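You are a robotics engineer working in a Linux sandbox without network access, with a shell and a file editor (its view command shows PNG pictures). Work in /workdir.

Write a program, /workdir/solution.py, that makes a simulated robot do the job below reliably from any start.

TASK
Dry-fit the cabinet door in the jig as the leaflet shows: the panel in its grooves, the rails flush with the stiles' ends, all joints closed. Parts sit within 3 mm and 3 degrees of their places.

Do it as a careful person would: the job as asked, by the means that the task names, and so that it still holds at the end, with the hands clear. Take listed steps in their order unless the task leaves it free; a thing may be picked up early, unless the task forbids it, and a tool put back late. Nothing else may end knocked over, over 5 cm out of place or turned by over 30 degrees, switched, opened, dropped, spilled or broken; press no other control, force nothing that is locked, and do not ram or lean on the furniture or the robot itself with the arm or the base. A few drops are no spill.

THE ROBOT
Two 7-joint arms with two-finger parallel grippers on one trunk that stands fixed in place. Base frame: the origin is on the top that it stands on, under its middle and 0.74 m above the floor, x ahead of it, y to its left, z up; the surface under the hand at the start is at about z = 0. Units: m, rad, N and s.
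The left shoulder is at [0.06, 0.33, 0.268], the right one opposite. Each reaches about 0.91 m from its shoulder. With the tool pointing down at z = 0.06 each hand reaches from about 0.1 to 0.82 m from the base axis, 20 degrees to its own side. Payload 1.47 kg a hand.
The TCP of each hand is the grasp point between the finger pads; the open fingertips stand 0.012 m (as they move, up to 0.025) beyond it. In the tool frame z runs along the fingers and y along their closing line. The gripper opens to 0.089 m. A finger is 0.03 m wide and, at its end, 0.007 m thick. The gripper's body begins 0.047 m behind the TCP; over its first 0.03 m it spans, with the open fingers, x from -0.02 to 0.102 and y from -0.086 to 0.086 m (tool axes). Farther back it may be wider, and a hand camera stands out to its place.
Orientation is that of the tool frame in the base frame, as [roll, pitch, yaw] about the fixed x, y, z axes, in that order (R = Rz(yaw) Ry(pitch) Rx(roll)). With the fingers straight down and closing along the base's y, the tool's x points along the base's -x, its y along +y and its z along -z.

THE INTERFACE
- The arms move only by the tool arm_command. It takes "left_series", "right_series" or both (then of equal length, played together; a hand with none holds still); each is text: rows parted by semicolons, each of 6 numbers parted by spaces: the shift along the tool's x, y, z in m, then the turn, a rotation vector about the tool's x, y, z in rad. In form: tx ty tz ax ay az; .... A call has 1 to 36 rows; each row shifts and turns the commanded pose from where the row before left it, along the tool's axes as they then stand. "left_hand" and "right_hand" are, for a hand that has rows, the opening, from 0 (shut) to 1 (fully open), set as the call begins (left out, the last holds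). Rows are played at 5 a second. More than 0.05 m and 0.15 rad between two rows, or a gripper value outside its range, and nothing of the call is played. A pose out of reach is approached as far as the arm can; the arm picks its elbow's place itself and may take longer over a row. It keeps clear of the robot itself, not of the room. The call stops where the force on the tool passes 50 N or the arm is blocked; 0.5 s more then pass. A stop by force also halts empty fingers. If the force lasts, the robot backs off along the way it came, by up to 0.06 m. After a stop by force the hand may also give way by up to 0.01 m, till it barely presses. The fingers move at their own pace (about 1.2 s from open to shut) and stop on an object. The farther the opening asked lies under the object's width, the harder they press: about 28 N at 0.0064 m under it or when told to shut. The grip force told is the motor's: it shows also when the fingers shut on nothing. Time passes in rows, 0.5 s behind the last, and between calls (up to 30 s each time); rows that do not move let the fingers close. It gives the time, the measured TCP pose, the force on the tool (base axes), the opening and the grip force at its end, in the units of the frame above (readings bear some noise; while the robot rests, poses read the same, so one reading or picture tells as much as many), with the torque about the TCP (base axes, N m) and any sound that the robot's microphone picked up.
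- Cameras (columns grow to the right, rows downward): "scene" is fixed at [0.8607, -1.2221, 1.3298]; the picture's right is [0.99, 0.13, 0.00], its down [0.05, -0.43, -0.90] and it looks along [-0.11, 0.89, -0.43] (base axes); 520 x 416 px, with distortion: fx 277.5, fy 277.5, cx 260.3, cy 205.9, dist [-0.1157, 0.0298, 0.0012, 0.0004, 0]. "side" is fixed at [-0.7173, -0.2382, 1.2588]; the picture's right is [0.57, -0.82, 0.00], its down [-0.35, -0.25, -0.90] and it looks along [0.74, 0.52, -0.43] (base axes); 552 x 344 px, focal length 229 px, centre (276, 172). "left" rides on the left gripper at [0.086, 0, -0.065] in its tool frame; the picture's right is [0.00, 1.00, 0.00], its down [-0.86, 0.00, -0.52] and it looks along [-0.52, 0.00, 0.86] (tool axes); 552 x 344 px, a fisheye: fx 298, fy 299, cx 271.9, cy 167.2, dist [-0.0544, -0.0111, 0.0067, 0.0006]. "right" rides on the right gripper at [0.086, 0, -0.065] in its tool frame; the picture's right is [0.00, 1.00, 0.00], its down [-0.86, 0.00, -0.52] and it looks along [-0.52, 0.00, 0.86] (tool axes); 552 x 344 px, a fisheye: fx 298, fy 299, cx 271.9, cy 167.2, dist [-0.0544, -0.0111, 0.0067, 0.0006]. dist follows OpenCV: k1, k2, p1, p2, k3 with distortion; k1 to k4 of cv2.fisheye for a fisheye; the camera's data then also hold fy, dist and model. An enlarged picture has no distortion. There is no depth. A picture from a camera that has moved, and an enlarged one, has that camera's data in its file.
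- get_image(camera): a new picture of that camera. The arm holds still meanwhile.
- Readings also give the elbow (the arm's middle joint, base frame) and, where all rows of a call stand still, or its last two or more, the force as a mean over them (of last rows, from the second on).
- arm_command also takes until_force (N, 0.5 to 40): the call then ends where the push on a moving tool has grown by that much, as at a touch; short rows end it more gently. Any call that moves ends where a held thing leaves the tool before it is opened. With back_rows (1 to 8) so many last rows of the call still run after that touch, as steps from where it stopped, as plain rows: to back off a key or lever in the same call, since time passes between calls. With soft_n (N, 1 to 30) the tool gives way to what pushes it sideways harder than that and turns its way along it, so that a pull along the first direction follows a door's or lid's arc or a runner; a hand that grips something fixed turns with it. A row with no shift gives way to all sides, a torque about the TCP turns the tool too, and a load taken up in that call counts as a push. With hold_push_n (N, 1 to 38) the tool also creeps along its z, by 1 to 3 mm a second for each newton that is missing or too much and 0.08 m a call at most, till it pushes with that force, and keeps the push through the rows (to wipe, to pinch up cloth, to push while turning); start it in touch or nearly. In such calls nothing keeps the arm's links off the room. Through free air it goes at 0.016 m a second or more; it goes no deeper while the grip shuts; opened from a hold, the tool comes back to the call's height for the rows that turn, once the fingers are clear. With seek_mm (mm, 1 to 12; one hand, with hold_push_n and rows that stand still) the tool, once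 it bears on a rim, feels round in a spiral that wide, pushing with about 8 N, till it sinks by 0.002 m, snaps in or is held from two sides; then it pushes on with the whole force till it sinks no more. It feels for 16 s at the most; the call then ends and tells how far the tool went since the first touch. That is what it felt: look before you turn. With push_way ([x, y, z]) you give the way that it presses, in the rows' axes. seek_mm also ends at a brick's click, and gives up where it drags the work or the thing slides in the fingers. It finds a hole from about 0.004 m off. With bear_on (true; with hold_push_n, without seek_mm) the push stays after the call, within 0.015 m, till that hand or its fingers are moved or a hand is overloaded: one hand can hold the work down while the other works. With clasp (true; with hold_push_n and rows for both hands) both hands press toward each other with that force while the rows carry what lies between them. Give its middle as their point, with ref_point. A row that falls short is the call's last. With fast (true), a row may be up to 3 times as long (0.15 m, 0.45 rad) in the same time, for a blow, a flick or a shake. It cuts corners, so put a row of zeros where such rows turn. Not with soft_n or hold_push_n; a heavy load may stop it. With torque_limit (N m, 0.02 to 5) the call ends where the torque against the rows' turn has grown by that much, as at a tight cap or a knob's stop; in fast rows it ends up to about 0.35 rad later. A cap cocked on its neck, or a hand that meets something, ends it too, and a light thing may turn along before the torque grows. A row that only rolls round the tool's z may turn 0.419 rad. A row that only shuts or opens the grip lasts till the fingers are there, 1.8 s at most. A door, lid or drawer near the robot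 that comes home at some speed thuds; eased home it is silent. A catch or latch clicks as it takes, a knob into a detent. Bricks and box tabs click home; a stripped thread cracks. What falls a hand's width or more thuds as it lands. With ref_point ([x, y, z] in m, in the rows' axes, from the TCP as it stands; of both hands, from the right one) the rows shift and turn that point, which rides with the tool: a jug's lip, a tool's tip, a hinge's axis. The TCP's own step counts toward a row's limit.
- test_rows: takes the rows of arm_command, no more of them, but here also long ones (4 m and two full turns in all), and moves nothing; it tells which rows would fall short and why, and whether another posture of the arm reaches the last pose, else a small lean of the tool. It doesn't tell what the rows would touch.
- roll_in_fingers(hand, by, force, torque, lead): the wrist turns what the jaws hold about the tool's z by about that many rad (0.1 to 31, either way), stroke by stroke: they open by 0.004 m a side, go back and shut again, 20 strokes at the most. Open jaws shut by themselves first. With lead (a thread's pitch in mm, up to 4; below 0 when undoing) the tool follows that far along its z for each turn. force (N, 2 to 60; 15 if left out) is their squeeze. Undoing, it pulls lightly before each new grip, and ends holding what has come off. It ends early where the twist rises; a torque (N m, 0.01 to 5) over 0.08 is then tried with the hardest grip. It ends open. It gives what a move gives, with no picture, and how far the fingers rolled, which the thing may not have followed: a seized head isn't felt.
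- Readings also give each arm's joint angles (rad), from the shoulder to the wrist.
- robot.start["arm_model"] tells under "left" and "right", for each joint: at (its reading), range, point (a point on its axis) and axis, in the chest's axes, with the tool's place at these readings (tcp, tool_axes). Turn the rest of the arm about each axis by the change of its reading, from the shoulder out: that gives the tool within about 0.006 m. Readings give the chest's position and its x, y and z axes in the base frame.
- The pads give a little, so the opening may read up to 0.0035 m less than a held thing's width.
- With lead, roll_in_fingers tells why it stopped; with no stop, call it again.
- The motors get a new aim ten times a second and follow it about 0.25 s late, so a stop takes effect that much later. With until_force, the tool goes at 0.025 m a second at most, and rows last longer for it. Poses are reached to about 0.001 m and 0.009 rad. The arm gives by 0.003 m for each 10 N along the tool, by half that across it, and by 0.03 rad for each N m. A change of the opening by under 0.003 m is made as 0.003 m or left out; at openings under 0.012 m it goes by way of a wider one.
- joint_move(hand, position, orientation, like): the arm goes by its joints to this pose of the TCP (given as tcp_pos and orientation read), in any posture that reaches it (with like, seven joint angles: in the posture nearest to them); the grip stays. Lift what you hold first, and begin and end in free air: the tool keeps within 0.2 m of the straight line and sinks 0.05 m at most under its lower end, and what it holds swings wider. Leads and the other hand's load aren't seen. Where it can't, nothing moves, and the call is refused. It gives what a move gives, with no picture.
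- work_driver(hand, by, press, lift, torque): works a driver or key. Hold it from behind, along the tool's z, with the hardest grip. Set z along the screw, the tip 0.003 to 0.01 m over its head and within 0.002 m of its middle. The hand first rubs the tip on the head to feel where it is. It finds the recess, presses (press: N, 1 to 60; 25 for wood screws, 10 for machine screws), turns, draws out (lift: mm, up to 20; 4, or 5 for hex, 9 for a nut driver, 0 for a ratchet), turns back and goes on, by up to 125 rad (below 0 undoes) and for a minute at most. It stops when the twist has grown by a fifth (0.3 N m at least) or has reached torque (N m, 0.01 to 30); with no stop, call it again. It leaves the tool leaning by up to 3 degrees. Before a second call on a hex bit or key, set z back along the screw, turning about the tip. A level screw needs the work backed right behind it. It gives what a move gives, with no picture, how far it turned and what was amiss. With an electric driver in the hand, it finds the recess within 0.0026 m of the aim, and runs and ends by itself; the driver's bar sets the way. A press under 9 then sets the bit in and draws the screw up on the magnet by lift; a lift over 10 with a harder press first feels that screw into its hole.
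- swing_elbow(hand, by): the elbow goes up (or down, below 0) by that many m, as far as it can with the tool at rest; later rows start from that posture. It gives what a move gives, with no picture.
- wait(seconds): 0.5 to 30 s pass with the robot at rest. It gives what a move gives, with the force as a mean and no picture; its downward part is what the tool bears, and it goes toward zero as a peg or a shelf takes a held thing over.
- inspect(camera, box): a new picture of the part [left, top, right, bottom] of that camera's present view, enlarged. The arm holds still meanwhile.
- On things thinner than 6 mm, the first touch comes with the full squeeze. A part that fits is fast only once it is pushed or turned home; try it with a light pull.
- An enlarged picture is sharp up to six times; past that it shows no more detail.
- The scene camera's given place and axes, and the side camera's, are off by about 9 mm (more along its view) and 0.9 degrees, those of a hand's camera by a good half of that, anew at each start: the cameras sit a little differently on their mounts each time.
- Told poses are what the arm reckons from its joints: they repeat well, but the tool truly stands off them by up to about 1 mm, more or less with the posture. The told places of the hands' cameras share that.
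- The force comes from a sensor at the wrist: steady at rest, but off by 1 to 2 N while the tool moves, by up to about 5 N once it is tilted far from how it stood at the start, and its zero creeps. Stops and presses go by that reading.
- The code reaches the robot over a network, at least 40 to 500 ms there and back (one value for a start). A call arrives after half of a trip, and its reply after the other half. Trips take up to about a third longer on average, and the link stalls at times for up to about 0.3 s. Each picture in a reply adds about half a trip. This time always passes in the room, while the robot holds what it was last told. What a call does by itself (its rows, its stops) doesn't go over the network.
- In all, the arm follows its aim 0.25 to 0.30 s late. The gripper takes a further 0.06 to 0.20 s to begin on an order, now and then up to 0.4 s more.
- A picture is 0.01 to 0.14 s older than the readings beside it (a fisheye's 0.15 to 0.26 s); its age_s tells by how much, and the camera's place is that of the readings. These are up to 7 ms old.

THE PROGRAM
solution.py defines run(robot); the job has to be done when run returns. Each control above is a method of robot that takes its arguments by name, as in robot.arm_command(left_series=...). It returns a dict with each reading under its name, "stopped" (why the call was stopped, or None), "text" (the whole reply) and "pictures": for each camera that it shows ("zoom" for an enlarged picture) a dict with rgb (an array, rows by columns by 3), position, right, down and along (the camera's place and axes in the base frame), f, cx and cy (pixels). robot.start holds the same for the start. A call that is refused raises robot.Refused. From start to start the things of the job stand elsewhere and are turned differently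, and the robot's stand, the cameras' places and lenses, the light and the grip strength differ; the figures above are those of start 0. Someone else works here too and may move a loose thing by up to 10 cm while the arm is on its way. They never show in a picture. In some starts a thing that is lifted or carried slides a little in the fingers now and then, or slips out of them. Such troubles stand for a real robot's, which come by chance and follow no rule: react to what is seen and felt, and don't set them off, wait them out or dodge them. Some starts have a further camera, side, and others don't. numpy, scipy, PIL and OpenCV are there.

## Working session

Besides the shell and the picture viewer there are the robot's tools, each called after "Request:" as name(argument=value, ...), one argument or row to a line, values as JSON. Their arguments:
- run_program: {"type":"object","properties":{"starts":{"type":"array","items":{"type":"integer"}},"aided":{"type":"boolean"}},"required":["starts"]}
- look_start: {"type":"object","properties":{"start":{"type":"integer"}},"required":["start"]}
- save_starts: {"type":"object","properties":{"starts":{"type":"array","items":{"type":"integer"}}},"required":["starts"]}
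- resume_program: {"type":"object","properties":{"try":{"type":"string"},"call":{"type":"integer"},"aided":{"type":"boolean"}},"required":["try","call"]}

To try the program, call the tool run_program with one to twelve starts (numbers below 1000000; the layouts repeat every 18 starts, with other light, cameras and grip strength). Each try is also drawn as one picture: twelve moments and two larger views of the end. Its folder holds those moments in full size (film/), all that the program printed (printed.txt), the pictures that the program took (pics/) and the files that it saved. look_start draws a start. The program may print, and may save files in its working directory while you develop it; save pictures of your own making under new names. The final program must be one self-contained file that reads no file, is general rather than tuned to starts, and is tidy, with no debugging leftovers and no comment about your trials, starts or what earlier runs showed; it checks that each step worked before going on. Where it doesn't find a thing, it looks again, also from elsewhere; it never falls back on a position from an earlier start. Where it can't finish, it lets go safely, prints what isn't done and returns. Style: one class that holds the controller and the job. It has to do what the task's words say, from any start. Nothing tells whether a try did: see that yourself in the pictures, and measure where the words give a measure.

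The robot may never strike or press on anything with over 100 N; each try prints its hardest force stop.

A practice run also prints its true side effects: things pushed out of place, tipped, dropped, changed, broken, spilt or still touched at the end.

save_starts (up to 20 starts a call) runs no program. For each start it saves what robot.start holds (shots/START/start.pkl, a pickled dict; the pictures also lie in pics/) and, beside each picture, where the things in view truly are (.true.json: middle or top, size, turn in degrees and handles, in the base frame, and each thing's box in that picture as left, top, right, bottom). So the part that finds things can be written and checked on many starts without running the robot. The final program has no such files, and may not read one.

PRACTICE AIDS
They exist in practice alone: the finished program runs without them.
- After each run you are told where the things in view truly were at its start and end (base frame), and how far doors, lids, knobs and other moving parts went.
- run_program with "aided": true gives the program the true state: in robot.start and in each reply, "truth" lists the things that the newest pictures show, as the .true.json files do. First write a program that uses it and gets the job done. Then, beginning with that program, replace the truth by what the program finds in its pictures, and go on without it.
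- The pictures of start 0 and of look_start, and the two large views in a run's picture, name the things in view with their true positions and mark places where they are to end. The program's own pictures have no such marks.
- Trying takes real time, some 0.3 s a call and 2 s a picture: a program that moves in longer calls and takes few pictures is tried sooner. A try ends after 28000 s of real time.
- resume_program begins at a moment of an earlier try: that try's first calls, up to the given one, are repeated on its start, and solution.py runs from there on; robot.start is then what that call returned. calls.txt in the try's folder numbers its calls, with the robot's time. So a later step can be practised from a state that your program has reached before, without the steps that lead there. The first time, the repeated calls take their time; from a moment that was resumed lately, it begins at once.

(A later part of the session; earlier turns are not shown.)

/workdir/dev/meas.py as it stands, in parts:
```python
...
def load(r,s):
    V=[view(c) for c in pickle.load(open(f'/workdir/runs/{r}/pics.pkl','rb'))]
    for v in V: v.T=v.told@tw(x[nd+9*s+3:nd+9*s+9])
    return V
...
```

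View /workdir/runs/051_start360/film.png

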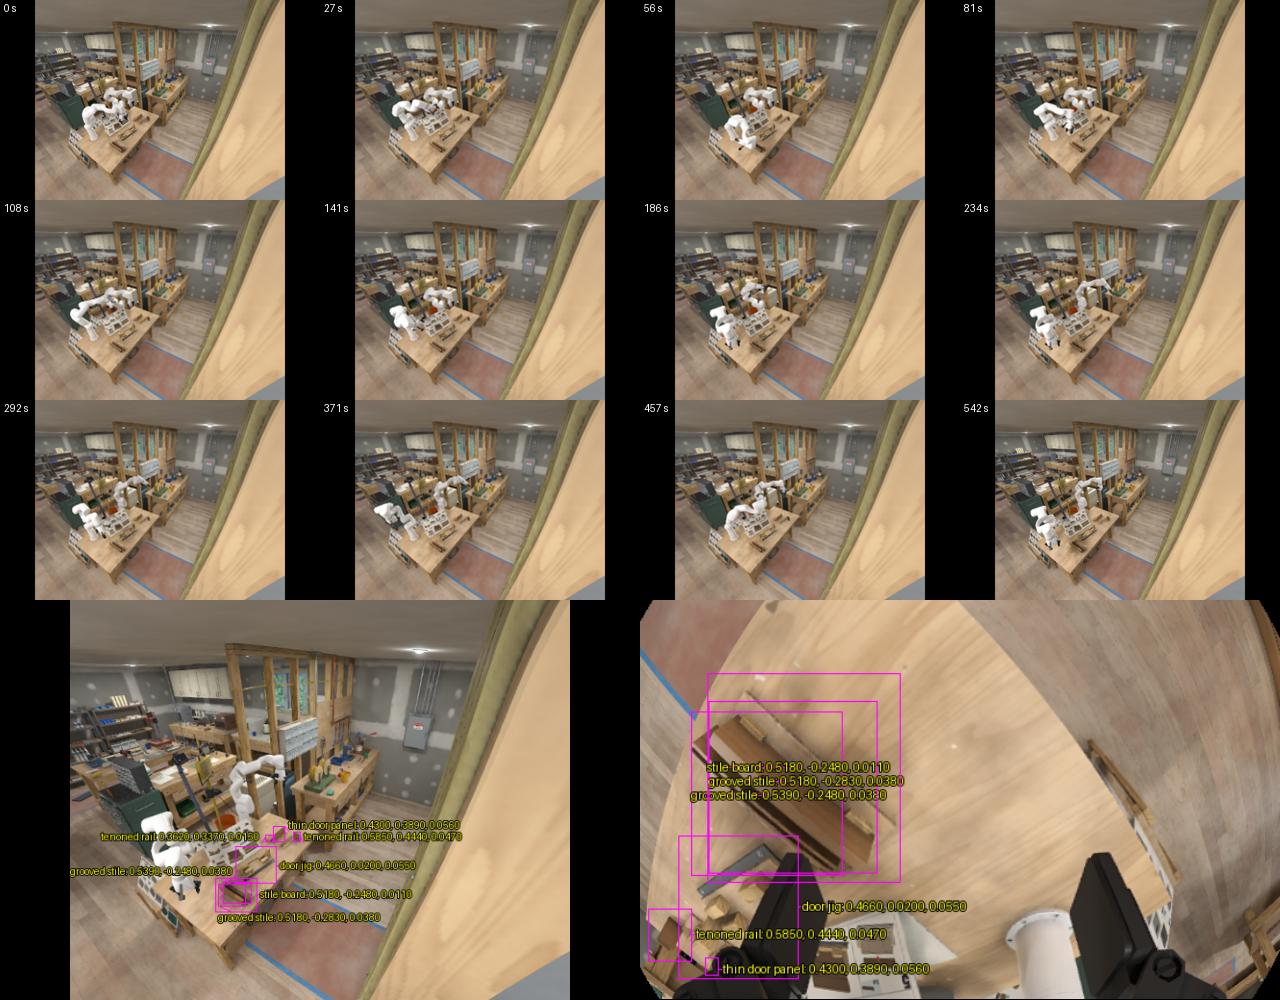

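View /workdir/runs/051_start363/film.png

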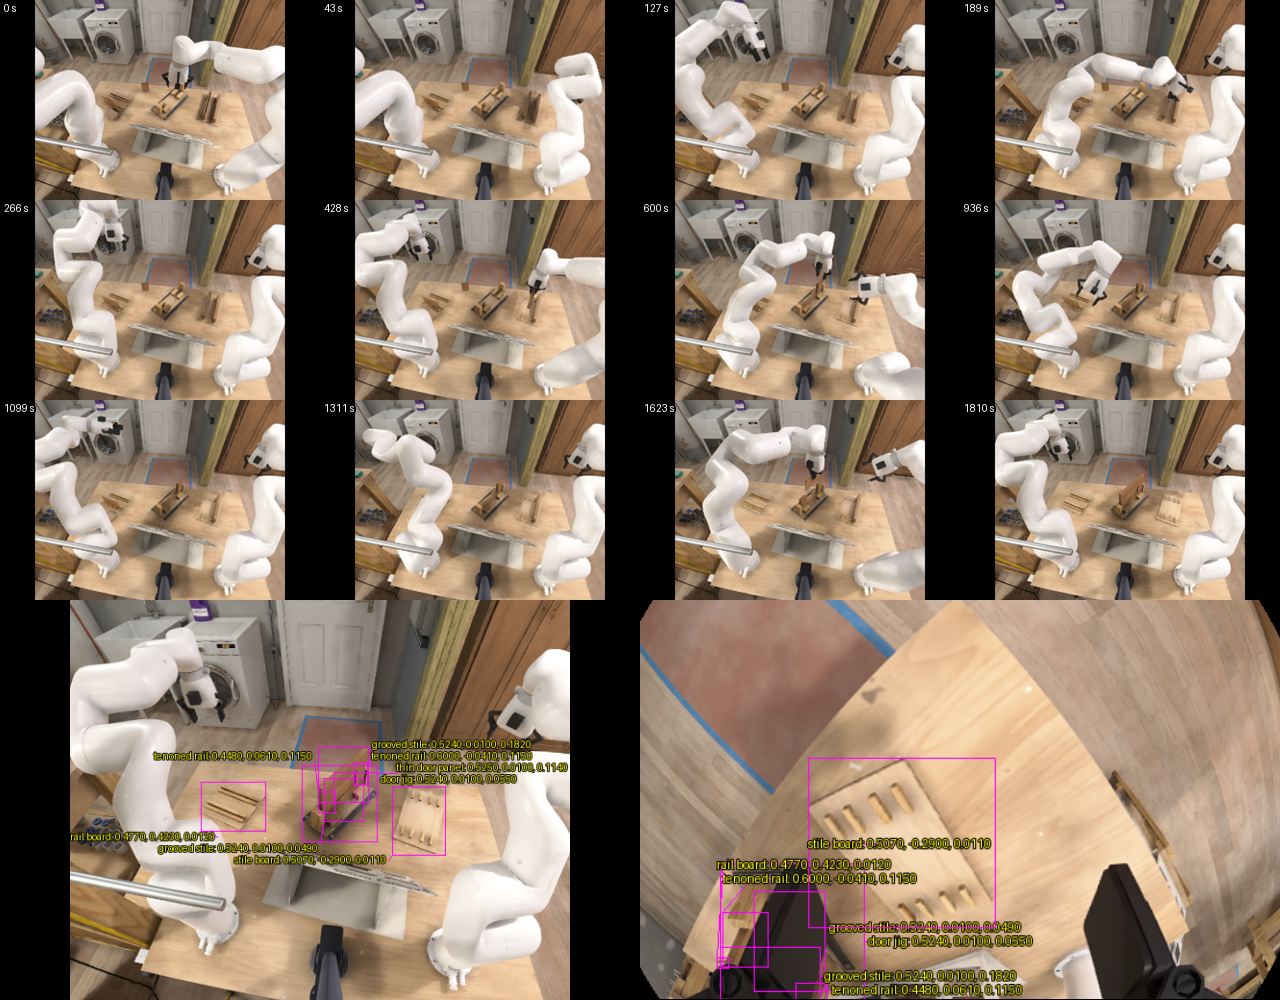

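```bash
cd /workdir && cat dev/watch.py; head -c 1500 runs/051_start360/calls.txt; echo; sed -n 100,240p runs/051_start360/calls.txt | cut -c1-170 | head -150; ls runs/051_start360/pics | wc -l; ls runs/051_start360/pics | head -8
```

```text
import pickle, time
np.set_printoptions(precision=4, suppress=True, linewidth=170)
import traceback
MAX_CALLS = 3000
def pack(p): return p and {k: (v.name if k == 'kind' else vars(v) if k == 'grasp' else v) for k, v in vars(p).items() if k != 'shape'}
def snap(f): return dict(jig=f.jig.pose, leaf=f.leaflet.pose, wall=f.wall.pose, boards={h: b.pose for h, b in f.boards.items()}, bhome=f.boards['left'].home, arms={h: (a.mount.pose, a.rest, pack(a.load)) for h, a in f.arms.items()}, loose=[pack(p) for p in f.loose], seats=[pack(t.part) for t in f.seats])
def unsnap(f, S):
    def unpack(d): return d and Record(**{**d, 'kind': getattr(f, d['kind']), 'shape': getattr(f, d['kind']).shape, 'grasp': Record(**d.get('grasp', {}))})
    f.jig.pose, f.leaflet.pose, f.wall.pose = S['jig'], S['leaf'], S['wall']; f.loose = [unpack(d) for d in S['loose']]
    for h, a in f.arms.items(): f.boards[h].pose = S['boards'][h]; a.mount.pose, a.rest, a.load = *S['arms'][h][:2], unpack(S['arms'][h][2])
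    for t, d in zip(f.seats, S['seats']): t.part = unpack(d)
    f.jig.quality = 0.8; f.boards['left'].home = S.get('bhome'); f.jig.pose is None or f.lay_out_seats()
class Watch:
    def __init__(s, r): s.r = r; s.start = r.start; s.Refused = r.Refused; s.pics = []; s.trace = []; s.n = 0; s.tag = ''
    def __getattr__(s, n):
        def f(**k):
            assert s.n < MAX_CALLS
            o = getattr(s.r, n)(**k); s.n += 1
            for l in o['text'].split('\n'):
                if 'leant' in l or ('stopped' in l and 'until_force' not in k): print('!!', s.n, n, l[:130], o.get(('left' if 'left' in l or 'left_series' in k else 'right') + '_joint angles'))
            if n == 'inspect':
                c = dict(o['pictures']['zoom']); c.update(hand=k['camera'], state=s.last, call=s.n, tag=s.tag, truth=o.get('truth')); c['snap'] = snap(s.f); c['stack'] = [fr.name for fr in traceback.extract_stack()[-9:-2]]; s.pics.append(c); print(f'<{len(s.pics) - 1}>', end='')
            else: s.last = {a: b for a, b in o.items() if a not in ('pictures', 'text', 'truth')}; s.trace.append((s.n, n, s.last, [fr.name for fr in traceback.extract_stack()[-7:-1]]))
            return o
        return f
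    def save(s): pickle.dump(s.trace, open('trace.pkl', 'wb')); pickle.dump(s.pics, open('pics.pkl', 'wb')); print('cpu', round(time.process_time()), 'calls', s.n, 'pics', len(s.pics))
def mm(T): return '[' + ' '.join(f'{v:.1f}' for v in 1000 * motion(T)[:3]) + '|' + ' '.join(f'{v:.0f}' for v in 1000 * motion(T)[3:]) + ']'
def show(h, pose):
    T = pose @ h.grasp.pose
    return f"{h.hand[0]} w{h.grasp.width*1000:.0f} o{[round(o*1000) for o in h.openings]} t{np.round(h.grasp.touch*1000).astype(int)} lean{np.degrees(np.arccos(min(1,-T[2,2]))):.0f} c{h.cost:.0f}"
1 6.9 s arm_command
2 11.0 s arm_command
3 12.2 s wait
4 12.4 s inspect
5 16.0 s arm_command
6 17.2 s wait
7 17.4 s inspect
8 20.2 s arm_command
9 21.4 s wait
10 21.5 s inspect
11 27.2 s arm_command
12 30.1 s arm_command
13 31.3 s wait
14 31.4 s inspect
15 40.3 s arm_command
16 41.3 s swing_elbow
17 46.1 s arm_command
18 47.2 s wait
19 47.4 s inspect
20 51.2 s arm_command
21 52.3 s swing_elbow
22 55.3 s arm_command
23 56.3 s swing_elbow
24 61.8 s arm_command
25 64.3 s arm_command
26 65.5 s wait
27 65.7 s inspect
28 69.7 s arm_command
29 70.9 s wait
30 71.0 s inspect
31 74.9 s arm_command
32 76.1 s wait
33 76.2 s inspect
34 81.3 s arm_command
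35 82.5 s wait
36 82.6 s inspect
37 88.0 s arm_command
38 97.0 s arm_command
39 102.4 s arm_command
40 106.0 s arm_command
41 107.1 s arm_command
42 108.4 s arm_command
43 113.7 s arm_command
44 115.9 s arm_command
45 118.2 s arm_command
46 119.9 s arm_command
47 122.4 s arm_command
48 123.8 s arm_command
49 130.3 s arm_command
50 135.7 s arm_command
51 141.1 s arm_command
52 142.3 s wait
53 142.4 s inspect
54 147.5 s arm_command
55 148.6 s wait
56 148.8 s inspect
57 154.7 s arm_command
58 157.0 s arm_command
59 159.1 s arm_command
60 160.6 s arm_command
61 161.6 s swing_elbow
62 163.4 s arm_command
63 164.5 s swing_elbow
64 166.6 s arm_command
65 167.6 s swing_elbow
66 171.4 s arm_command
67 172.4 s swing_elbow
68 173.9 s arm_command
69 174.9 s swing_elbow
70 176.2 s arm_command
71 177.2 s swing_elbow
72 178.4 s arm_command
73 179.5 s sw
100 211.0 s arm_command
101 212.0 s swing_elbow
102 213.4 s arm_command
103 214.5 s swing_elbow
104 216.2 s arm_command
105 217.2 s swing_elbow
106 221.0 s arm_command
107 222.9 s arm_command
108 224.3 s arm_command
109 225.6 s arm_command
110 226.5 s arm_command
111 229.9 s arm_command
112 231.5 s arm_command
113 232.6 s arm_command
114 233.6 s arm_command
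115 236.9 s arm_command
116 238.3 s arm_command
117 239.4 s arm_command
118 242.8 s arm_command
119 244.3 s arm_command
120 245.4 s arm_command
121 246.6 s arm_command
122 249.9 s arm_command
123 251.4 s arm_command
124 252.7 s arm_command
125 256.0 s arm_command
126 261.6 s arm_command
127 264.6 s arm_command
128 265.8 s wait
129 265.9 s inspect
130 269.4 s arm_command
131 272.1 s arm_command
132 273.1 s swing_elbow
133 275.4 s arm_command
134 276.4 s swing_elbow
135 278.3 s arm_command
136 279.3 s swing_elbow
137 280.5 s wait
138 280.6 s inspect
139 286.1 s arm_command
140 290.6 s arm_command
141 291.8 s wait
142 292.0 s inspect
143 298.5 s arm_command
144 315.7 s arm_command
145 316.7 s swing_elbow
146 318.7 s arm_command
147 319.7 s swing_elbow
148 321.5 s arm_command
149 322.5 s swing_elbow
150 324.2 s arm_command
151 325.3 s swing_elbow
152 327.2 s arm_command
153 328.2 s swing_elbow
154 332.8 s arm_command
155 335.3 s arm_command
156 336.2 s arm_command
157 337.7 s arm_command
158 342.9 s arm_command
159 345.0 s arm_command
160 347.1 s arm_command
161 348.8 s arm_command
162 351.3 s arm_command
163 352.8 s arm_command
164 361.4 s arm_command
165 362.6 s arm_command
166 364.9 s arm_command
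167 365.9 s swing_elbow
168 367.9 s arm_command
169 368.9 s swing_elbow
170 371.3 s arm_command
171 372.2 s swing_elbow
172 377.2 s arm_command
173 378.4 s wait
174 378.6 s inspect
175 384.0 s arm_command
176 385.2 s wait
177 385.3 s inspect
178 390.9 s arm_command
179 403.5 s arm_command
180 404.5 s swing_elbow
181 406.0 s arm_command
182 407.0 s swing_elbow
183 408.1 s arm_command
184 409.6 s arm_command
185 410.7 s arm_command
186 411.9 s arm_command
187 413.0 s arm_command
188 414.0 s arm_command
189 417.4 s arm_command
190 418.9 s arm_command
191 420.0 s arm_command
192 423.4 s arm_command
193 424.8 s arm_command
194 425.9 s arm_command
195 426.9 s arm_command
196 430.3 s arm_command
197 431.6 s arm_command
198 432.8 s arm_command
199 433.8 s arm_command
200 437.1 s arm_command
201 438.5 s arm_command
202 439.7 s arm_command
203 440.7 s arm_command
204 444.0 s arm_command
205 451.6 s arm_command
206 456.9 s arm_command
207 459.6 s arm_command
208 460.8 s wait
209 460.9 s inspect
210 466.1 s arm_command
211 467.3 s wait
212 467.5 s inspect
213 472.9 s arm_command
214 476.7 s arm_command
215 477.8 s wait
216 478.0 s inspect
217 483.6 s arm_command
218 503.8 s arm_command
219 505.4 s arm_command
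220 506.5 s arm_command
221 507.8 s arm_command
222 508.9 s arm_command
223 509.9 s arm_command
224 513.1 s arm_command
225 514.9 s arm_command
226 516.0 s arm_command
227 519.7 s arm_command
228 521.1 s arm_command
229 522.3 s arm_command
230 523.2 s arm_command
231 526.5 s arm_command
232 528.4 s arm_command
233 529.5 s arm_command
234 530.5 s arm_command
235 534.2 s arm_command
236 535.6 s arm_command
237 536.8 s arm_command
238 537.8 s arm_command
239 541.0 s arm_command
240 541.9 s arm_command
46
000_left.json
000_left.png
000_right.json
000_right.png
000_scene.json
000_scene.png
000_side.json
000_side.png
```

```bash
cd /workdir && cat dev/main.py && dev/build main
```

```text
import builtins, io, traceback
LOG = io.StringIO()
def print(*a, **k): builtins.print(*a, file=LOG, **k)
def run(robot):
    w = Watch(robot); f = w.f = DoorFitter(w)
    try: f.run()
    except AssertionError: print('!! call limit')
    except Exception: print('!!', traceback.format_exc().replace('\n', '\n!! '))
    w.save(); open('log.txt', 'w').write(LOG.getvalue())
    pickle.dump(dict(snap=snap(f), state=w.last), open('end.pkl', 'wb'))
    shown = 0
    for l in LOG.getvalue().split('\n'):
        if any(k in l for k in ('!!', 'Setback', 'Giving', 'fitted', 'drag ', 'tidied', 'nudged')) and 'held thing' not in l:
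            shown += 'leant' in l
            if shown < 5 or 'leant' not in l: builtins.print(l[:130 if '!!' in l else 85])
```

Request:
run_program(
  starts=[360,363],
)

```text
start 360: the program ran to its end; ended at 1811 s after 845 calls; force stops 0; side effects: none; picture: runs/052_start360/film.png
truly, at the start (base frame, m): door jig middle [0.466, 0.02, 0.055], turned -102.0 degrees; grooved stile middle [0.539, -0.248, 0.038], turned -179.0 degrees; tenoned rail middle [0.585, 0.444, 0.047], turned 179.0 degrees; tenoned rail middle [0.362, 0.337, 0.015], turned -174.0 degrees; thin door panel middle [0.43, 0.389, 0.056], turned 86.0 degrees; grooved stile middle [0.518, -0.283, 0.038], turned -180.0 degrees; rail board middle [0.475, 0.386, 0.012], turned 86.0 degrees; leaflet middle [0.197, 0.043, 0.133], turned 80.0 degrees; stile board middle [0.518, -0.248, 0.011], turned 90.0 degrees
truly, at the end (base frame, m): door jig middle [0.466, 0.02, 0.055], turned -102.0 degrees; grooved stile middle [0.466, 0.02, 0.049], turned -102.0 degrees; tenoned rail middle [0.486, 0.109, 0.115], turned -103.0 degrees; tenoned rail middle [0.446, -0.07, 0.115], turned 78.0 degrees; thin door panel middle [0.466, 0.019, 0.114], turned -103.0 degrees; grooved stile middle [0.467, 0.021, 0.182], turned -103.0 degrees; rail board middle [0.474, 0.386, 0.012], turned 86.0 degrees; stile board middle [0.518, -0.248, 0.011], turned 90.0 degrees
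Setback: the left arm does not get through.
Setback: the left arm does not get through.
The door is dry-fitted.

start 363: the program ran to its end; ended at 1491 s after 689 calls; force stops 0; side effects: none; picture: runs/052_start363/film.png
truly, at the start (base frame, m): 
truly, at the end (base frame, m): door jig middle [0.524, 0.01, 0.055], turned 146.0 degrees; grooved stile middle [0.524, 0.01, 0.049], turned 146.0 degrees; tenoned rail middle [0.448, 0.062, 0.115], turned -34.0 degrees; tenoned rail middle [0.601, -0.041, 0.115], turned 146.0 degrees; thin door panel middle [0.524, 0.01, 0.114], turned -34.0 degrees; grooved stile middle [0.524, 0.01, 0.182], turned 146.0 degrees; rail board middle [0.477, 0.423, 0.012], turned 73.0 degrees; stile board middle [0.508, -0.289, 0.011], turned 73.0 degrees
   drag left rail [0.361 0.41  0.015] to [0.31 0.44] -0.0 2 [ 0.3 -0.5 -0.9] 0.056 6
The door is dry-fitted.
```

```bash
cd /workdir; head -40 runs/052_start360/log.txt | cut -c1-200; echo ----; head -30 runs/052_start363/log.txt | cut -c1-200; diff <(cut -d' ' -f1,4 runs/051_start363/calls.txt) <(cut -d' ' -f1,4 runs/052_start363/calls.txt) | head -3;  diff <(cut -d' ' -f1,4 runs/051_start360/calls.txt) <(cut -d' ' -f1,4 runs/052_start360/calls.txt) | head -3; cat dev/tr.py; cat runs/051_start360/pics/$(ls runs/051_start360/pics | grep json | tail -1)
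```

```text
<0><1><2><3>calibrate right 0.81 [0.4677 0.0199 1.3361] [4.4 2.7 1.2|-2 -6 18]
<4><5>find leaflet 0.76 [0.1994 0.0422 1.3808]
<6><7><8>find rod over the left arm 0.7 [ 0.009   0.531  -0.0179]
<9><10>find leaflet 0.77 [0.228  0.0371 1.3696]
Setback: the left arm does not get through.
<11><12><13>find rod over the left arm 0.57 [ 0.0092  0.5308 -0.0183]
Setback: the left arm does not get through.
<14><15><16>find rod over the left arm 0.51 [ 0.0003  0.5171 -0.0008]
<17><18>find leaflet 0.78 [0.1995 0.0404 1.3517]
<19><20><21><22>calibrate left 0.79 [0.4663 0.0193 1.3543] [-2.0 3.1 7.9|4 1 -7]
joint 0.8 [0.4668 0.0194 1.3477] [-0.001   0.0013  0.    ] [-0.     -0.      0.0182]
<23><24><25><26>   find stile [0.29, 0.22, 0.22]
   find stile [0.29, 0.22, 0.22]
   find panel [0.78, 0.71, 0.64]
   find rail [0.71, 0.71, 0.71]
   find rail [0.68, 0.68, 0.67]
<27><28><29><30>   find stile [0.86, 0.85, 0.79]
   find stile [0.85, 0.35, 0.23]
<31><32><33>   examine stile 0.88 [-0.1 -0.3 0.0|-2 0 -1]
364 bottom stile r w19 o[27, 45] t[80  0 25] lean0 c35 None
<34>   sight right 0.85 [0.3 0.0 -0.2|0 0 0]
<35>   sight right 0.88 [0.1 0.3 -0.0|0 0 -0]
   gripped 0.0191 [-0.3, -0.8, 2.6] [-0.1 -0.1 -0.5|0 0 -2]
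   weight stile 1.7 False
<36><37>(jig 0.81)   gauge 0.73 [0.83, 0.78] slip [-1.4 -0.2 0.2|-0 -4 -2] off [-2.2 -0.3 29.2|-3 -5 -1]
<38><39>(jig 0.82)   gauge 0.69 [0.84, 0.79] slip [0.3 0.1 -0.6|-1 -2 -1] off [-0.1 0.2 0.4|-2 4 -1]
   lower 0 0 0 [0.2 -0.2 -0.1|1 3 -1] [-1.0, -0.6, 0.3] [0.16, -0.01, 0.01] True
<40><41>(jig 0.81)   check bottom stile 0.81 [-0.1 -0.2 -0.2|0 -2 -1]
<42><43><44>   examine rail 0.82 [-0.2 -1.0 0.8|1 -6 6]
439 first rail l w19 o[45, 45] t[  0   0 -17] lean0 c6 None
<45>   sight left 0.72 [0.4 0.3 0.2|0 -0 -0]
<46>   sight left 0.77 [0.3 -0.0 0.2|0 -0 -0]
   gripped 0.0191 [0.3, -0.2, 0.3] [-0.3 0.8 0.7|1 4 -3]
   weight rail 0.7 False
   inland 0.05
<47><48>(jig 0.79)   gauge 0.88 [0.84, 0.76] slip [-0.1 0.6 -1.0|0 -5 1] off [-0.0 1.8 -30.8|-1 -3 1]
<49><50>(jig 0.80)   gauge 0.89 [0.83, 0.77] slip [-0.2 -0.3 -0.0|-1 -1 -0] off [0.3 0.2 0.1|-1 -3 1]
<51><52>(jig 0.80)   gauge 0.89 [0.85, 0.76] slip [-0.0 -0.0 0.0|0 -1 0] off [0.2 0.1 -33.9|-1 -4 1]
<53><54>(jig 0.79)   gauge 0.88 [0.83, 0.76] slip [0.3 0.2 0.3|-0 5 1] off [0.0 -0.6 -0.7|7 6 -7]
   lower 0 0 0 [-0.4 0.3 -0.3|-1 1 2] [0.2, -0.1, 0.7] [-0.02, 0.1, 0.02] True
----
<0><1><2><3>calibrate right 0.82 [ 0.524   0.0092 -0.5924] [0.1 0.2 7.4|3 -6 2]
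<4><5>find leaflet 0.72 [ 0.2024 -0.0089  1.4416]
<6><7><8>find rod over the left arm 0.76 [-0.001   0.5202 -0.001 ]
<9><10><11><12>calibrate left 0.8 [ 0.5236  0.0098 -0.5884] [10.8 -0.6 -9.7|13 -6 -2]
joint 0.82 [ 0.5238  0.0096 -0.5886] [-0.0007  0.0003 -0.    ] [0.     0.     0.0039]
<13><14><15><16>   find stile [0.35, 0.23]
   find stile [0.35, 0.23]
   find panel [0.79, 0.79, 0.79]
   find rail [0.81, 0.81, 0.81]
   find rail [0.59, 0.59, 0.59]
<17><18><19><20>   find stile [0.88, 0.88, 0.88]
   find stile [0.84, 0.8, 0.75]
<21><22><23>   examine stile 0.88 [0.3 -0.0 0.5|-4 -3 -0]
187 bottom stile r w19 o[45, 45] t[ 0  0 10] lean0 c3 None
<24>   sight right 0.85 [-0.2 0.3 -0.3|0 0 0]
<25>   sight right 0.83 [-0.1 0.1 -0.4|0 0 0]
   gripped 0.0191 [0.3, -0.2, -0.3] [0.3 -0.2 0.5|-0 -5 -1]
   weight stile 2.0 False
<26><27>(jig 0.80)   gauge 0.77 [0.74, 0.8] slip [-0.2 -0.3 0.3|0 6 1] off [-0.9 -0.4 30.6|1 4 -1]
<28><29>(jig 0.82)   gauge 0.81 [0.85, 0.8] slip [0.2 -0.1 0.4|-1 -11 1] off [0.7 -0.0 0.9|-5 -13 1]
   lower 0 0 0 [-0.4 -0.6 0.4|-1 -1 0] [-0.1, -0.4, -0.8] [0.08, 0.22, 0.09] True
<30><31>(jig 0.82)   check bottom stile 0.81 [-0.3 0.2 -0.9|-0 0 1]
<32><33><34>   examine rail 0.84 [0.2 1.0 0.2|3 3 -4]
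235 first rail l w19 o[45, 45] t[  0   0 -17] lean0 c3 None
<35>   sight left 0.8 [0.1 -0.3 0.1|0 -0 0]
<36>   sight left 0.82 [0.1 -0.1 0.1|-0 -0 0]
   gripped 0.0189 [0.5, -0.7, 0.7] [-0.6 0.2 0.1|6 -4 -5]
   weight rail 0.9 False
   inland 0.08
<37><38>(jig 0.82)   gauge 0.84 [0.86, 0.78] slip [1.1 -0.2 -1.0|-1 1 -1] off [0.3 1.1 -30.5|1 2 5]
38,40c38,40
< 38 arm_command
< 39 swing_elbow
25,36c25,36
< 25 arm_command
< 26 wait
import sys,pickle,numpy as np
np.set_printoptions(precision=3,suppress=True,linewidth=200)
T=pickle.load(open(f'/workdir/runs/{sys.argv[1]}/trace.pkl','rb')); h=sys.argv[2]
for n,name,s,st in T:
    if int(sys.argv[3])<=n<=int(sys.argv[4]):
        print(n,name[:3],round(s['time_s'],1),np.array(s[h+'_tcp_pos']),np.array(s[h+'_orientation']).round(2),s[h+'_grip_width'],s[h+'_contact_force'],(s['stopped'] or '')[:30],'>'.join(st[-5:-1]))
{"position": [0.4537, -0.359, 0.4498], "right": [0.8606, -0.4104, 0.3019], "down": [-0.4786, -0.8542, 0.2032], "along": [0.1745, -0.3193, -0.9314], "f": 363.6, "cx": 277.9, "cy": 278.6, "age_s": 0.205}
```

```bash
cd /workdir; cat > dev/t_way.py <<'E'
import sys,pickle,numpy as np
sys.path.insert(0,'/workdir')
np.set_printoptions(precision=3,suppress=True,linewidth=220)
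import solution as S
run=sys.argv[1]
T=pickle.load(open(f'/workdir/runs/{run}/trace.pkl','rb')); P=pickle.load(open(f'/workdir/runs/{run}/pics.pkl','rb'))
E
cat dev/py; ls dev | tr '\n' ' '; sed -n 1,30p dev/t_cal.py
```

```text
#!/bin/sh
OMP_NUM_THREADS=1 OPENBLAS_NUM_THREADS=1 PYTHONPATH=/workdir/dev:$PYTHONPATH exec python3 "$@"
arm_nodes.npy base0.py build bycall.py coll.py collect1.py collect2.py collect3.py ctl.py ctl2.py ed.py esc.py exp.py fake.py final fitarm.py fitjig.py kin.py lay.py main.py meas.py mkexp.py mkresume.py mont.py off.py pics.py pk.py py resume.py scenes shift.py sil.py stress.py stub.py t_berths.py t_cal.py t_carry.py t_carry2.py t_contacts.py t_drop.py t_esc.py t_esc2.py t_esc3.py t_fake.py t_find.py t_flip.py t_g3.py t_g4.py t_glimpse.py t_groove.py t_groove2.py t_hull.py t_jig.py t_joint.py t_moved.py t_over.py t_path.py t_plan.py t_reach.py t_resc.py t_rise.py t_scatter.py t_sim.py t_slips.py t_tie.py t_tmp.py t_wall.py t_way.py t_yaw.py tr.py tri.py vis.py watch.py from t_joint import *
core.mm=mm
for run in sys.argv[1:]:
    g,R,L,O,door=case(run); Rc,Lc,_,_=pickle.load(open(f'/tmp/joint_{run}.pkl','rb')); f=fitter(); log=[]
    core.print=lambda *a,**k: log.append(a)
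    def views_of(hand,*a,**k):
        out=[]
        for c in (Rc if hand=='right' else Lc): f.state=c['state']; out.append(f.make_view(hand,c))
        return out
    f.views_of=views_of; f.park=lambda h:None
    f.find_jig('right'); f.calibrate(); J=f.jig.pose; f.jig.pose=frame([.03,-.02,0])@J; f.find_jig('right')
    print(run[-3:],[(a[1],float(a[2])) for a in log if a[0]=='calibrate'],log[2][1],(1000*log[2][2]).round(),'shift',round(1000*length(log[2][3]),1),'turn',round(1000*log[2][4][2]),'refind',mm(inverse(J)@f.jig.pose),flush=True)
```

```bash
cd /workdir && cat dev/off.py; cat dev/t_esc3.py; sed -n 1,40p dev/t_joint.py; cat dev/t_wall.py | head -30
```

```text
import sys,types,glob,pickle,time,os; sys.path.insert(0,'/workdir/dev')
import numpy as np, cv2
from mont import mont
np.set_printoptions(precision=4,suppress=True,linewidth=200)
files=sorted(glob.glob('/workdir/src/*.py')); src=''.join(open(f).read() for f in files)
if '__init__' not in src: src+=open('/workdir/dev/stub.py').read()
open(f'/tmp/core{os.getpid()}','w').write(src); os.replace(f'/tmp/core{os.getpid()}','/tmp/core.py'); sys.path.insert(0,'/tmp'); from core import *
def fitter(n=14): return DoorFitter(Record(Refused=KeyError,start=pickle.load(open(f'/workdir/shots/{n}/start.pkl','rb'))))
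def load(run,f=None):
    f=f or fitter(); V=[]
    for c in pickle.load(open(f'/workdir/runs/{run}/pics.pkl','rb')):
        if c is None: V.append(None); continue
        if 'state' in c: f.state=c['state']
        else:
            f.state=dict(f.state)
            for h,q in c['q'].items():
                T=f.forward(h,q)[0][0]; f.state.update({h+'_joint angles':q,h+'_tcp_pos':T[:3,3],h+'_orientation':Rotation.from_matrix(T[:3,:3]).as_euler('xyz')})
        v=f.make_view(c['hand'],c); v.rgb=c['rgb']; v.c=c; V.append(v)
    return f,V
def draw(f,v,things,scale=1.5):
    im=cv2.resize(v.rgb[:,:,::-1],None,fx=scale,fy=scale,interpolation=cv2.INTER_CUBIC)
    for t in things:
        X=moved(t.pose,t.shape.points)
        for p in (f.pixels(v,X[f.visible(v,X,things)])+.5)*scale-.5: cv2.circle(im,(int(p[0]*16),int(p[1]*16)),14,(255,0,0),-1,cv2.LINE_AA,4)
    return im
def calib(f,V,hand='right'):
    f.jig.pose=f.find_steel_plate(V); f.adjust([f.jig],V,[(f.jig,f.ON_BENCH),(f.arms[hand].mount,[.006,.006,.012,.012,.012,.012])],(20,16,16,12,12,8,8,6,4,3,2,2))
def ray(f,v,u,w):
    C=f.camera(v); return C[:3,3],unit(C[:3,:3]@np.r_[(np.array([u,w])-v.centre)/v.focal,1])
def tri(R):
    A=sum(np.eye(3)-np.outer(d,d) for o,d in R); return np.linalg.solve(A,sum((np.eye(3)-np.outer(d,d))@o for o,d in R))
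def rect(f,v,o,a,b,m,n):
    g=np.array(o)+np.arange(m)[None,:,None]*np.array(a)+np.arange(n)[:,None,None]*np.array(b)
    return cv2.remap(v.rgb[:,:,::-1],f.pixels(v,g).astype(np.float32),None,cv2.INTER_CUBIC)
NAMES='column loose door mast head rod stud lamp far far2 back leaflet peer'.split()
def worst(f,h,q,**k):
    g=f.gaps(h,q,**k)[0]; n=len(NAMES); return [(int(i//n),NAMES[i%n],round(float(g[i]),3)) for i in np.argsort(g)[:2]]
def tag(V,*t): return [v for v in V if v.c['tag'] in t]
RUNS={n:f'018_start{n}' for n in (0,12)}|{n:f'019_start{n}' for n in (1,2,3,5,7,9,11,13)}|{n:f'020_start{n}' for n in (4,6,8,10,15,16,17,41)}
def ready(n):
    f,V=load(RUNS[n],fitter(n)); f.views_of=lambda h,*a,**k:tag(V,'jig' if h=='right' else 'jigleft'); f.find_jig(); f.bv=f.bench_views; f.calibrate('left',f.jig.pose); f.lay_out_seats(); return f,V
def truth(n,name=''):
    import json
    T={}
    for p in glob.glob(f'/workdir/shots/{n}/pics/*.true.json'):
        for t in json.load(open(p))['things']: T[t['name']+str(t['centre'])]=t
    return [t for t in T.values() if name in t['name']]
exec(open('/workdir/dev/watch.py').read())
def replay(run,k):
    P=pickle.load(open(f'/workdir/runs/{run}/pics.pkl','rb')); f=fitter(); f.state=P[k]['state']; unsnap(f,P[k]['snap']); return f,P
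def view(f,c):
    s=f.state; f.state=c['state']; v=f.make_view(c['hand'],c); v.rgb=c['rgb']; v.c=c; f.state=s; return v
from off import *
import core as S
from fake import Fake
from builtins import print
from multiprocessing import Pool
def job(n):
    out=[]
    def print(*a,**k): out.extend(a)
    S.print=print
    r=Fake(n,S,.05); f=r.f=S.DoorFitter(r); t=time.time()
    if f.joints('left')[1]>=.05: return [n,'free']
    T=truth(n,'leaflet'); J=truth(n,'jig')
    if not T or not J: return [n,'no truth']
    T=T[0]; J=J[0]; yaw=np.radians(T['yaw']); 
    f.wall.pose=S.frame([-.002,.520+.1*(n%18==1),0]); f.leaflet.pose=home=S.frame([*T['centre'][:2],0],[0,0,yaw]); f.jig.pose=S.frame([*J['centre'][:2],0],[0,0,np.radians(J['yaw'])])
    f.find_jig=f.find_leaflet=f.find_wall=f.calibrate=lambda *a:0
    print(n,np.round(T['centre'][:2],3),round(yaw,2))
    sl=f.slide_leaflet
    def slide(goal): print('slide',motion(inverse(home)@goal)[[0,1,5]].round(2)); sl(goal); print(f.joints('right')[:2].round(1))
    f.slide_leaflet=slide
    fol=f.follow
    def follow(h,P):
        r.trace=[]; c=r.calls; fol(h,P)
        if h=='left' and len(r.trace)>30:
            g=f.gaps('left',np.array(r.trace[4:])).min(1); k=g.argmin()
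            print(r.calls-c,worst(f,'left',r.trace[4+k])[0],'|')
    f.follow=follow
    try: f.get_ready(); print(worst(f,'left',f.joints('left'))[0],round(time.time()-t))
    except RuntimeError as e: print('FAIL',e)
    return out
with Pool(2) as p:
    for o in p.imap(job,map(int,sys.argv[1:])): print(*o,flush=True)
from off import *
from builtins import print
import core
exec(open('/workdir/dev/watch.py').read().split('class Watch')[0])
def case(run):
    cache=f'/tmp/joint_{run}.pkl'
    if not os.path.exists(cache):
        P=pickle.load(open(f'runs/{run}/pics.pkl','rb'))
        cal=[i for i,c in enumerate(P) if 'find_jig' in c['stack']]
        R=cal[:4]; L=[i for i in cal if P[i]['hand']=='left'][:4]; O=[i for i,c in enumerate(P) if 'check_door' in c['stack']][-2:]
        pickle.dump(([P[i] for i in R],[P[i] for i in L],[P[i] for i in O],P[L[-1]+1]['snap']),open(cache,'wb'))
    R,L,O,S=pickle.load(open(cache,'rb')); f=fitter(); unsnap(f,S)
    def mk(c): f.state=c['state']; return f.make_view(c['hand'],c)
    door=[Record(shape=t.kind.shape,pose=t.pose) for t,d in zip(f.seats,O[0]['snap']['seats']) if d] if O else []
    return f,[mk(c) for c in R],[mk(c) for c in L],[mk(c) for c in O],door
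def joint(f,views,door=(),per=0,reaches=(8,6,6,4,4,3,3,2,2,2)):
    keep=f.jig.pose,[a.mount.pose for a in f.arms.values()]
    free=[(f.jig,f.ON_BENCH)]+[(a.mount,f.ON_MOUNT) for a in f.arms.values()]+([(v,f.IN_VIEW*per) for v in views] if per else [])
    f.adjust([f.jig],views,free,reaches,door)
    out=[*f.jig.pose[:2,3],motion(f.jig.pose)[5],f.support(f.jig,views,door)]
    for v in views: v.pose=np.eye(4)
    f.jig.pose=keep[0]
    for a,p in zip(f.arms.values(),keep[1]): a.mount.pose=p
    return out
if __name__=='__main__':
  for run in sys.argv[1:]:
    try: f,R,L,O,door=case(run)
    except Exception as e: print(run,'skip',repr(e)); continue
    res=[[*f.jig.pose[:2,3],motion(f.jig.pose)[5],f.support(f.jig,R+L)],joint(f,R+L),joint(f,R+L,per=.3),joint(f,R+L+O,door),joint(f,R+L+O,door,per=.3)]
    pickle.dump(res,open(f'/tmp/jres_{run}.pkl','wb'))
    print(run,int(run.split('start')[1])%18,len(O),np.round(np.array(res)[:,2]*1000),np.round(np.array(res)[:,3],2),flush=True)
from off import *
from builtins import print
import os,core; core.print=lambda *a,**k:0
from multiprocessing import Pool
def job(run):
    f,P=replay(run,9)
    V=[view(f,P[k]) for k in range(9)]
    f.leaflet.pose=P[6]['snap']['leaf']
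    O=[f.jig,f.leaflet]; p0=f.wall.pose; out=[run,motion(p0)[[0,1,5]],round(f.support(f.wall,V,O),2)]
    f.bench_views=V[:6]; it=iter([V[6:8],V[8:9]]); f.views_of=lambda *a,**k: next(it); f.find_wall(); q=round(f.support(f.wall,V,O),2)
    out+=[motion(f.wall.pose)[[0,1,5]],q,[round(float(f.support(f.wall,[v],O)),2) for v in V[6:]]]
    ims=[]
    for v in V[6:8]:
        im=draw(f,v,[f.wall],4); u,w=(f.pixels(v,moved(f.wall.pose,np.array([[0,-.374,.46]])))[0]*4).astype(int)
        ims.append(cv2.getRectSubPix(im,(170,170),(float(u),float(w))))
    return out,np.vstack(ims)
runs=[os.path.basename(r) for r in sorted(glob.glob('/workdir/runs/031_*')+glob.glob('/workdir/runs/024_*'))]
with Pool(2) as p: R=p.map(job,runs)
for o,_ in R: print(*o)
I=[i for _,i in R]; cv2.imwrite('/tmp/m.png',np.vstack([np.hstack(I[:9]),np.hstack(I[9:18])]))
```

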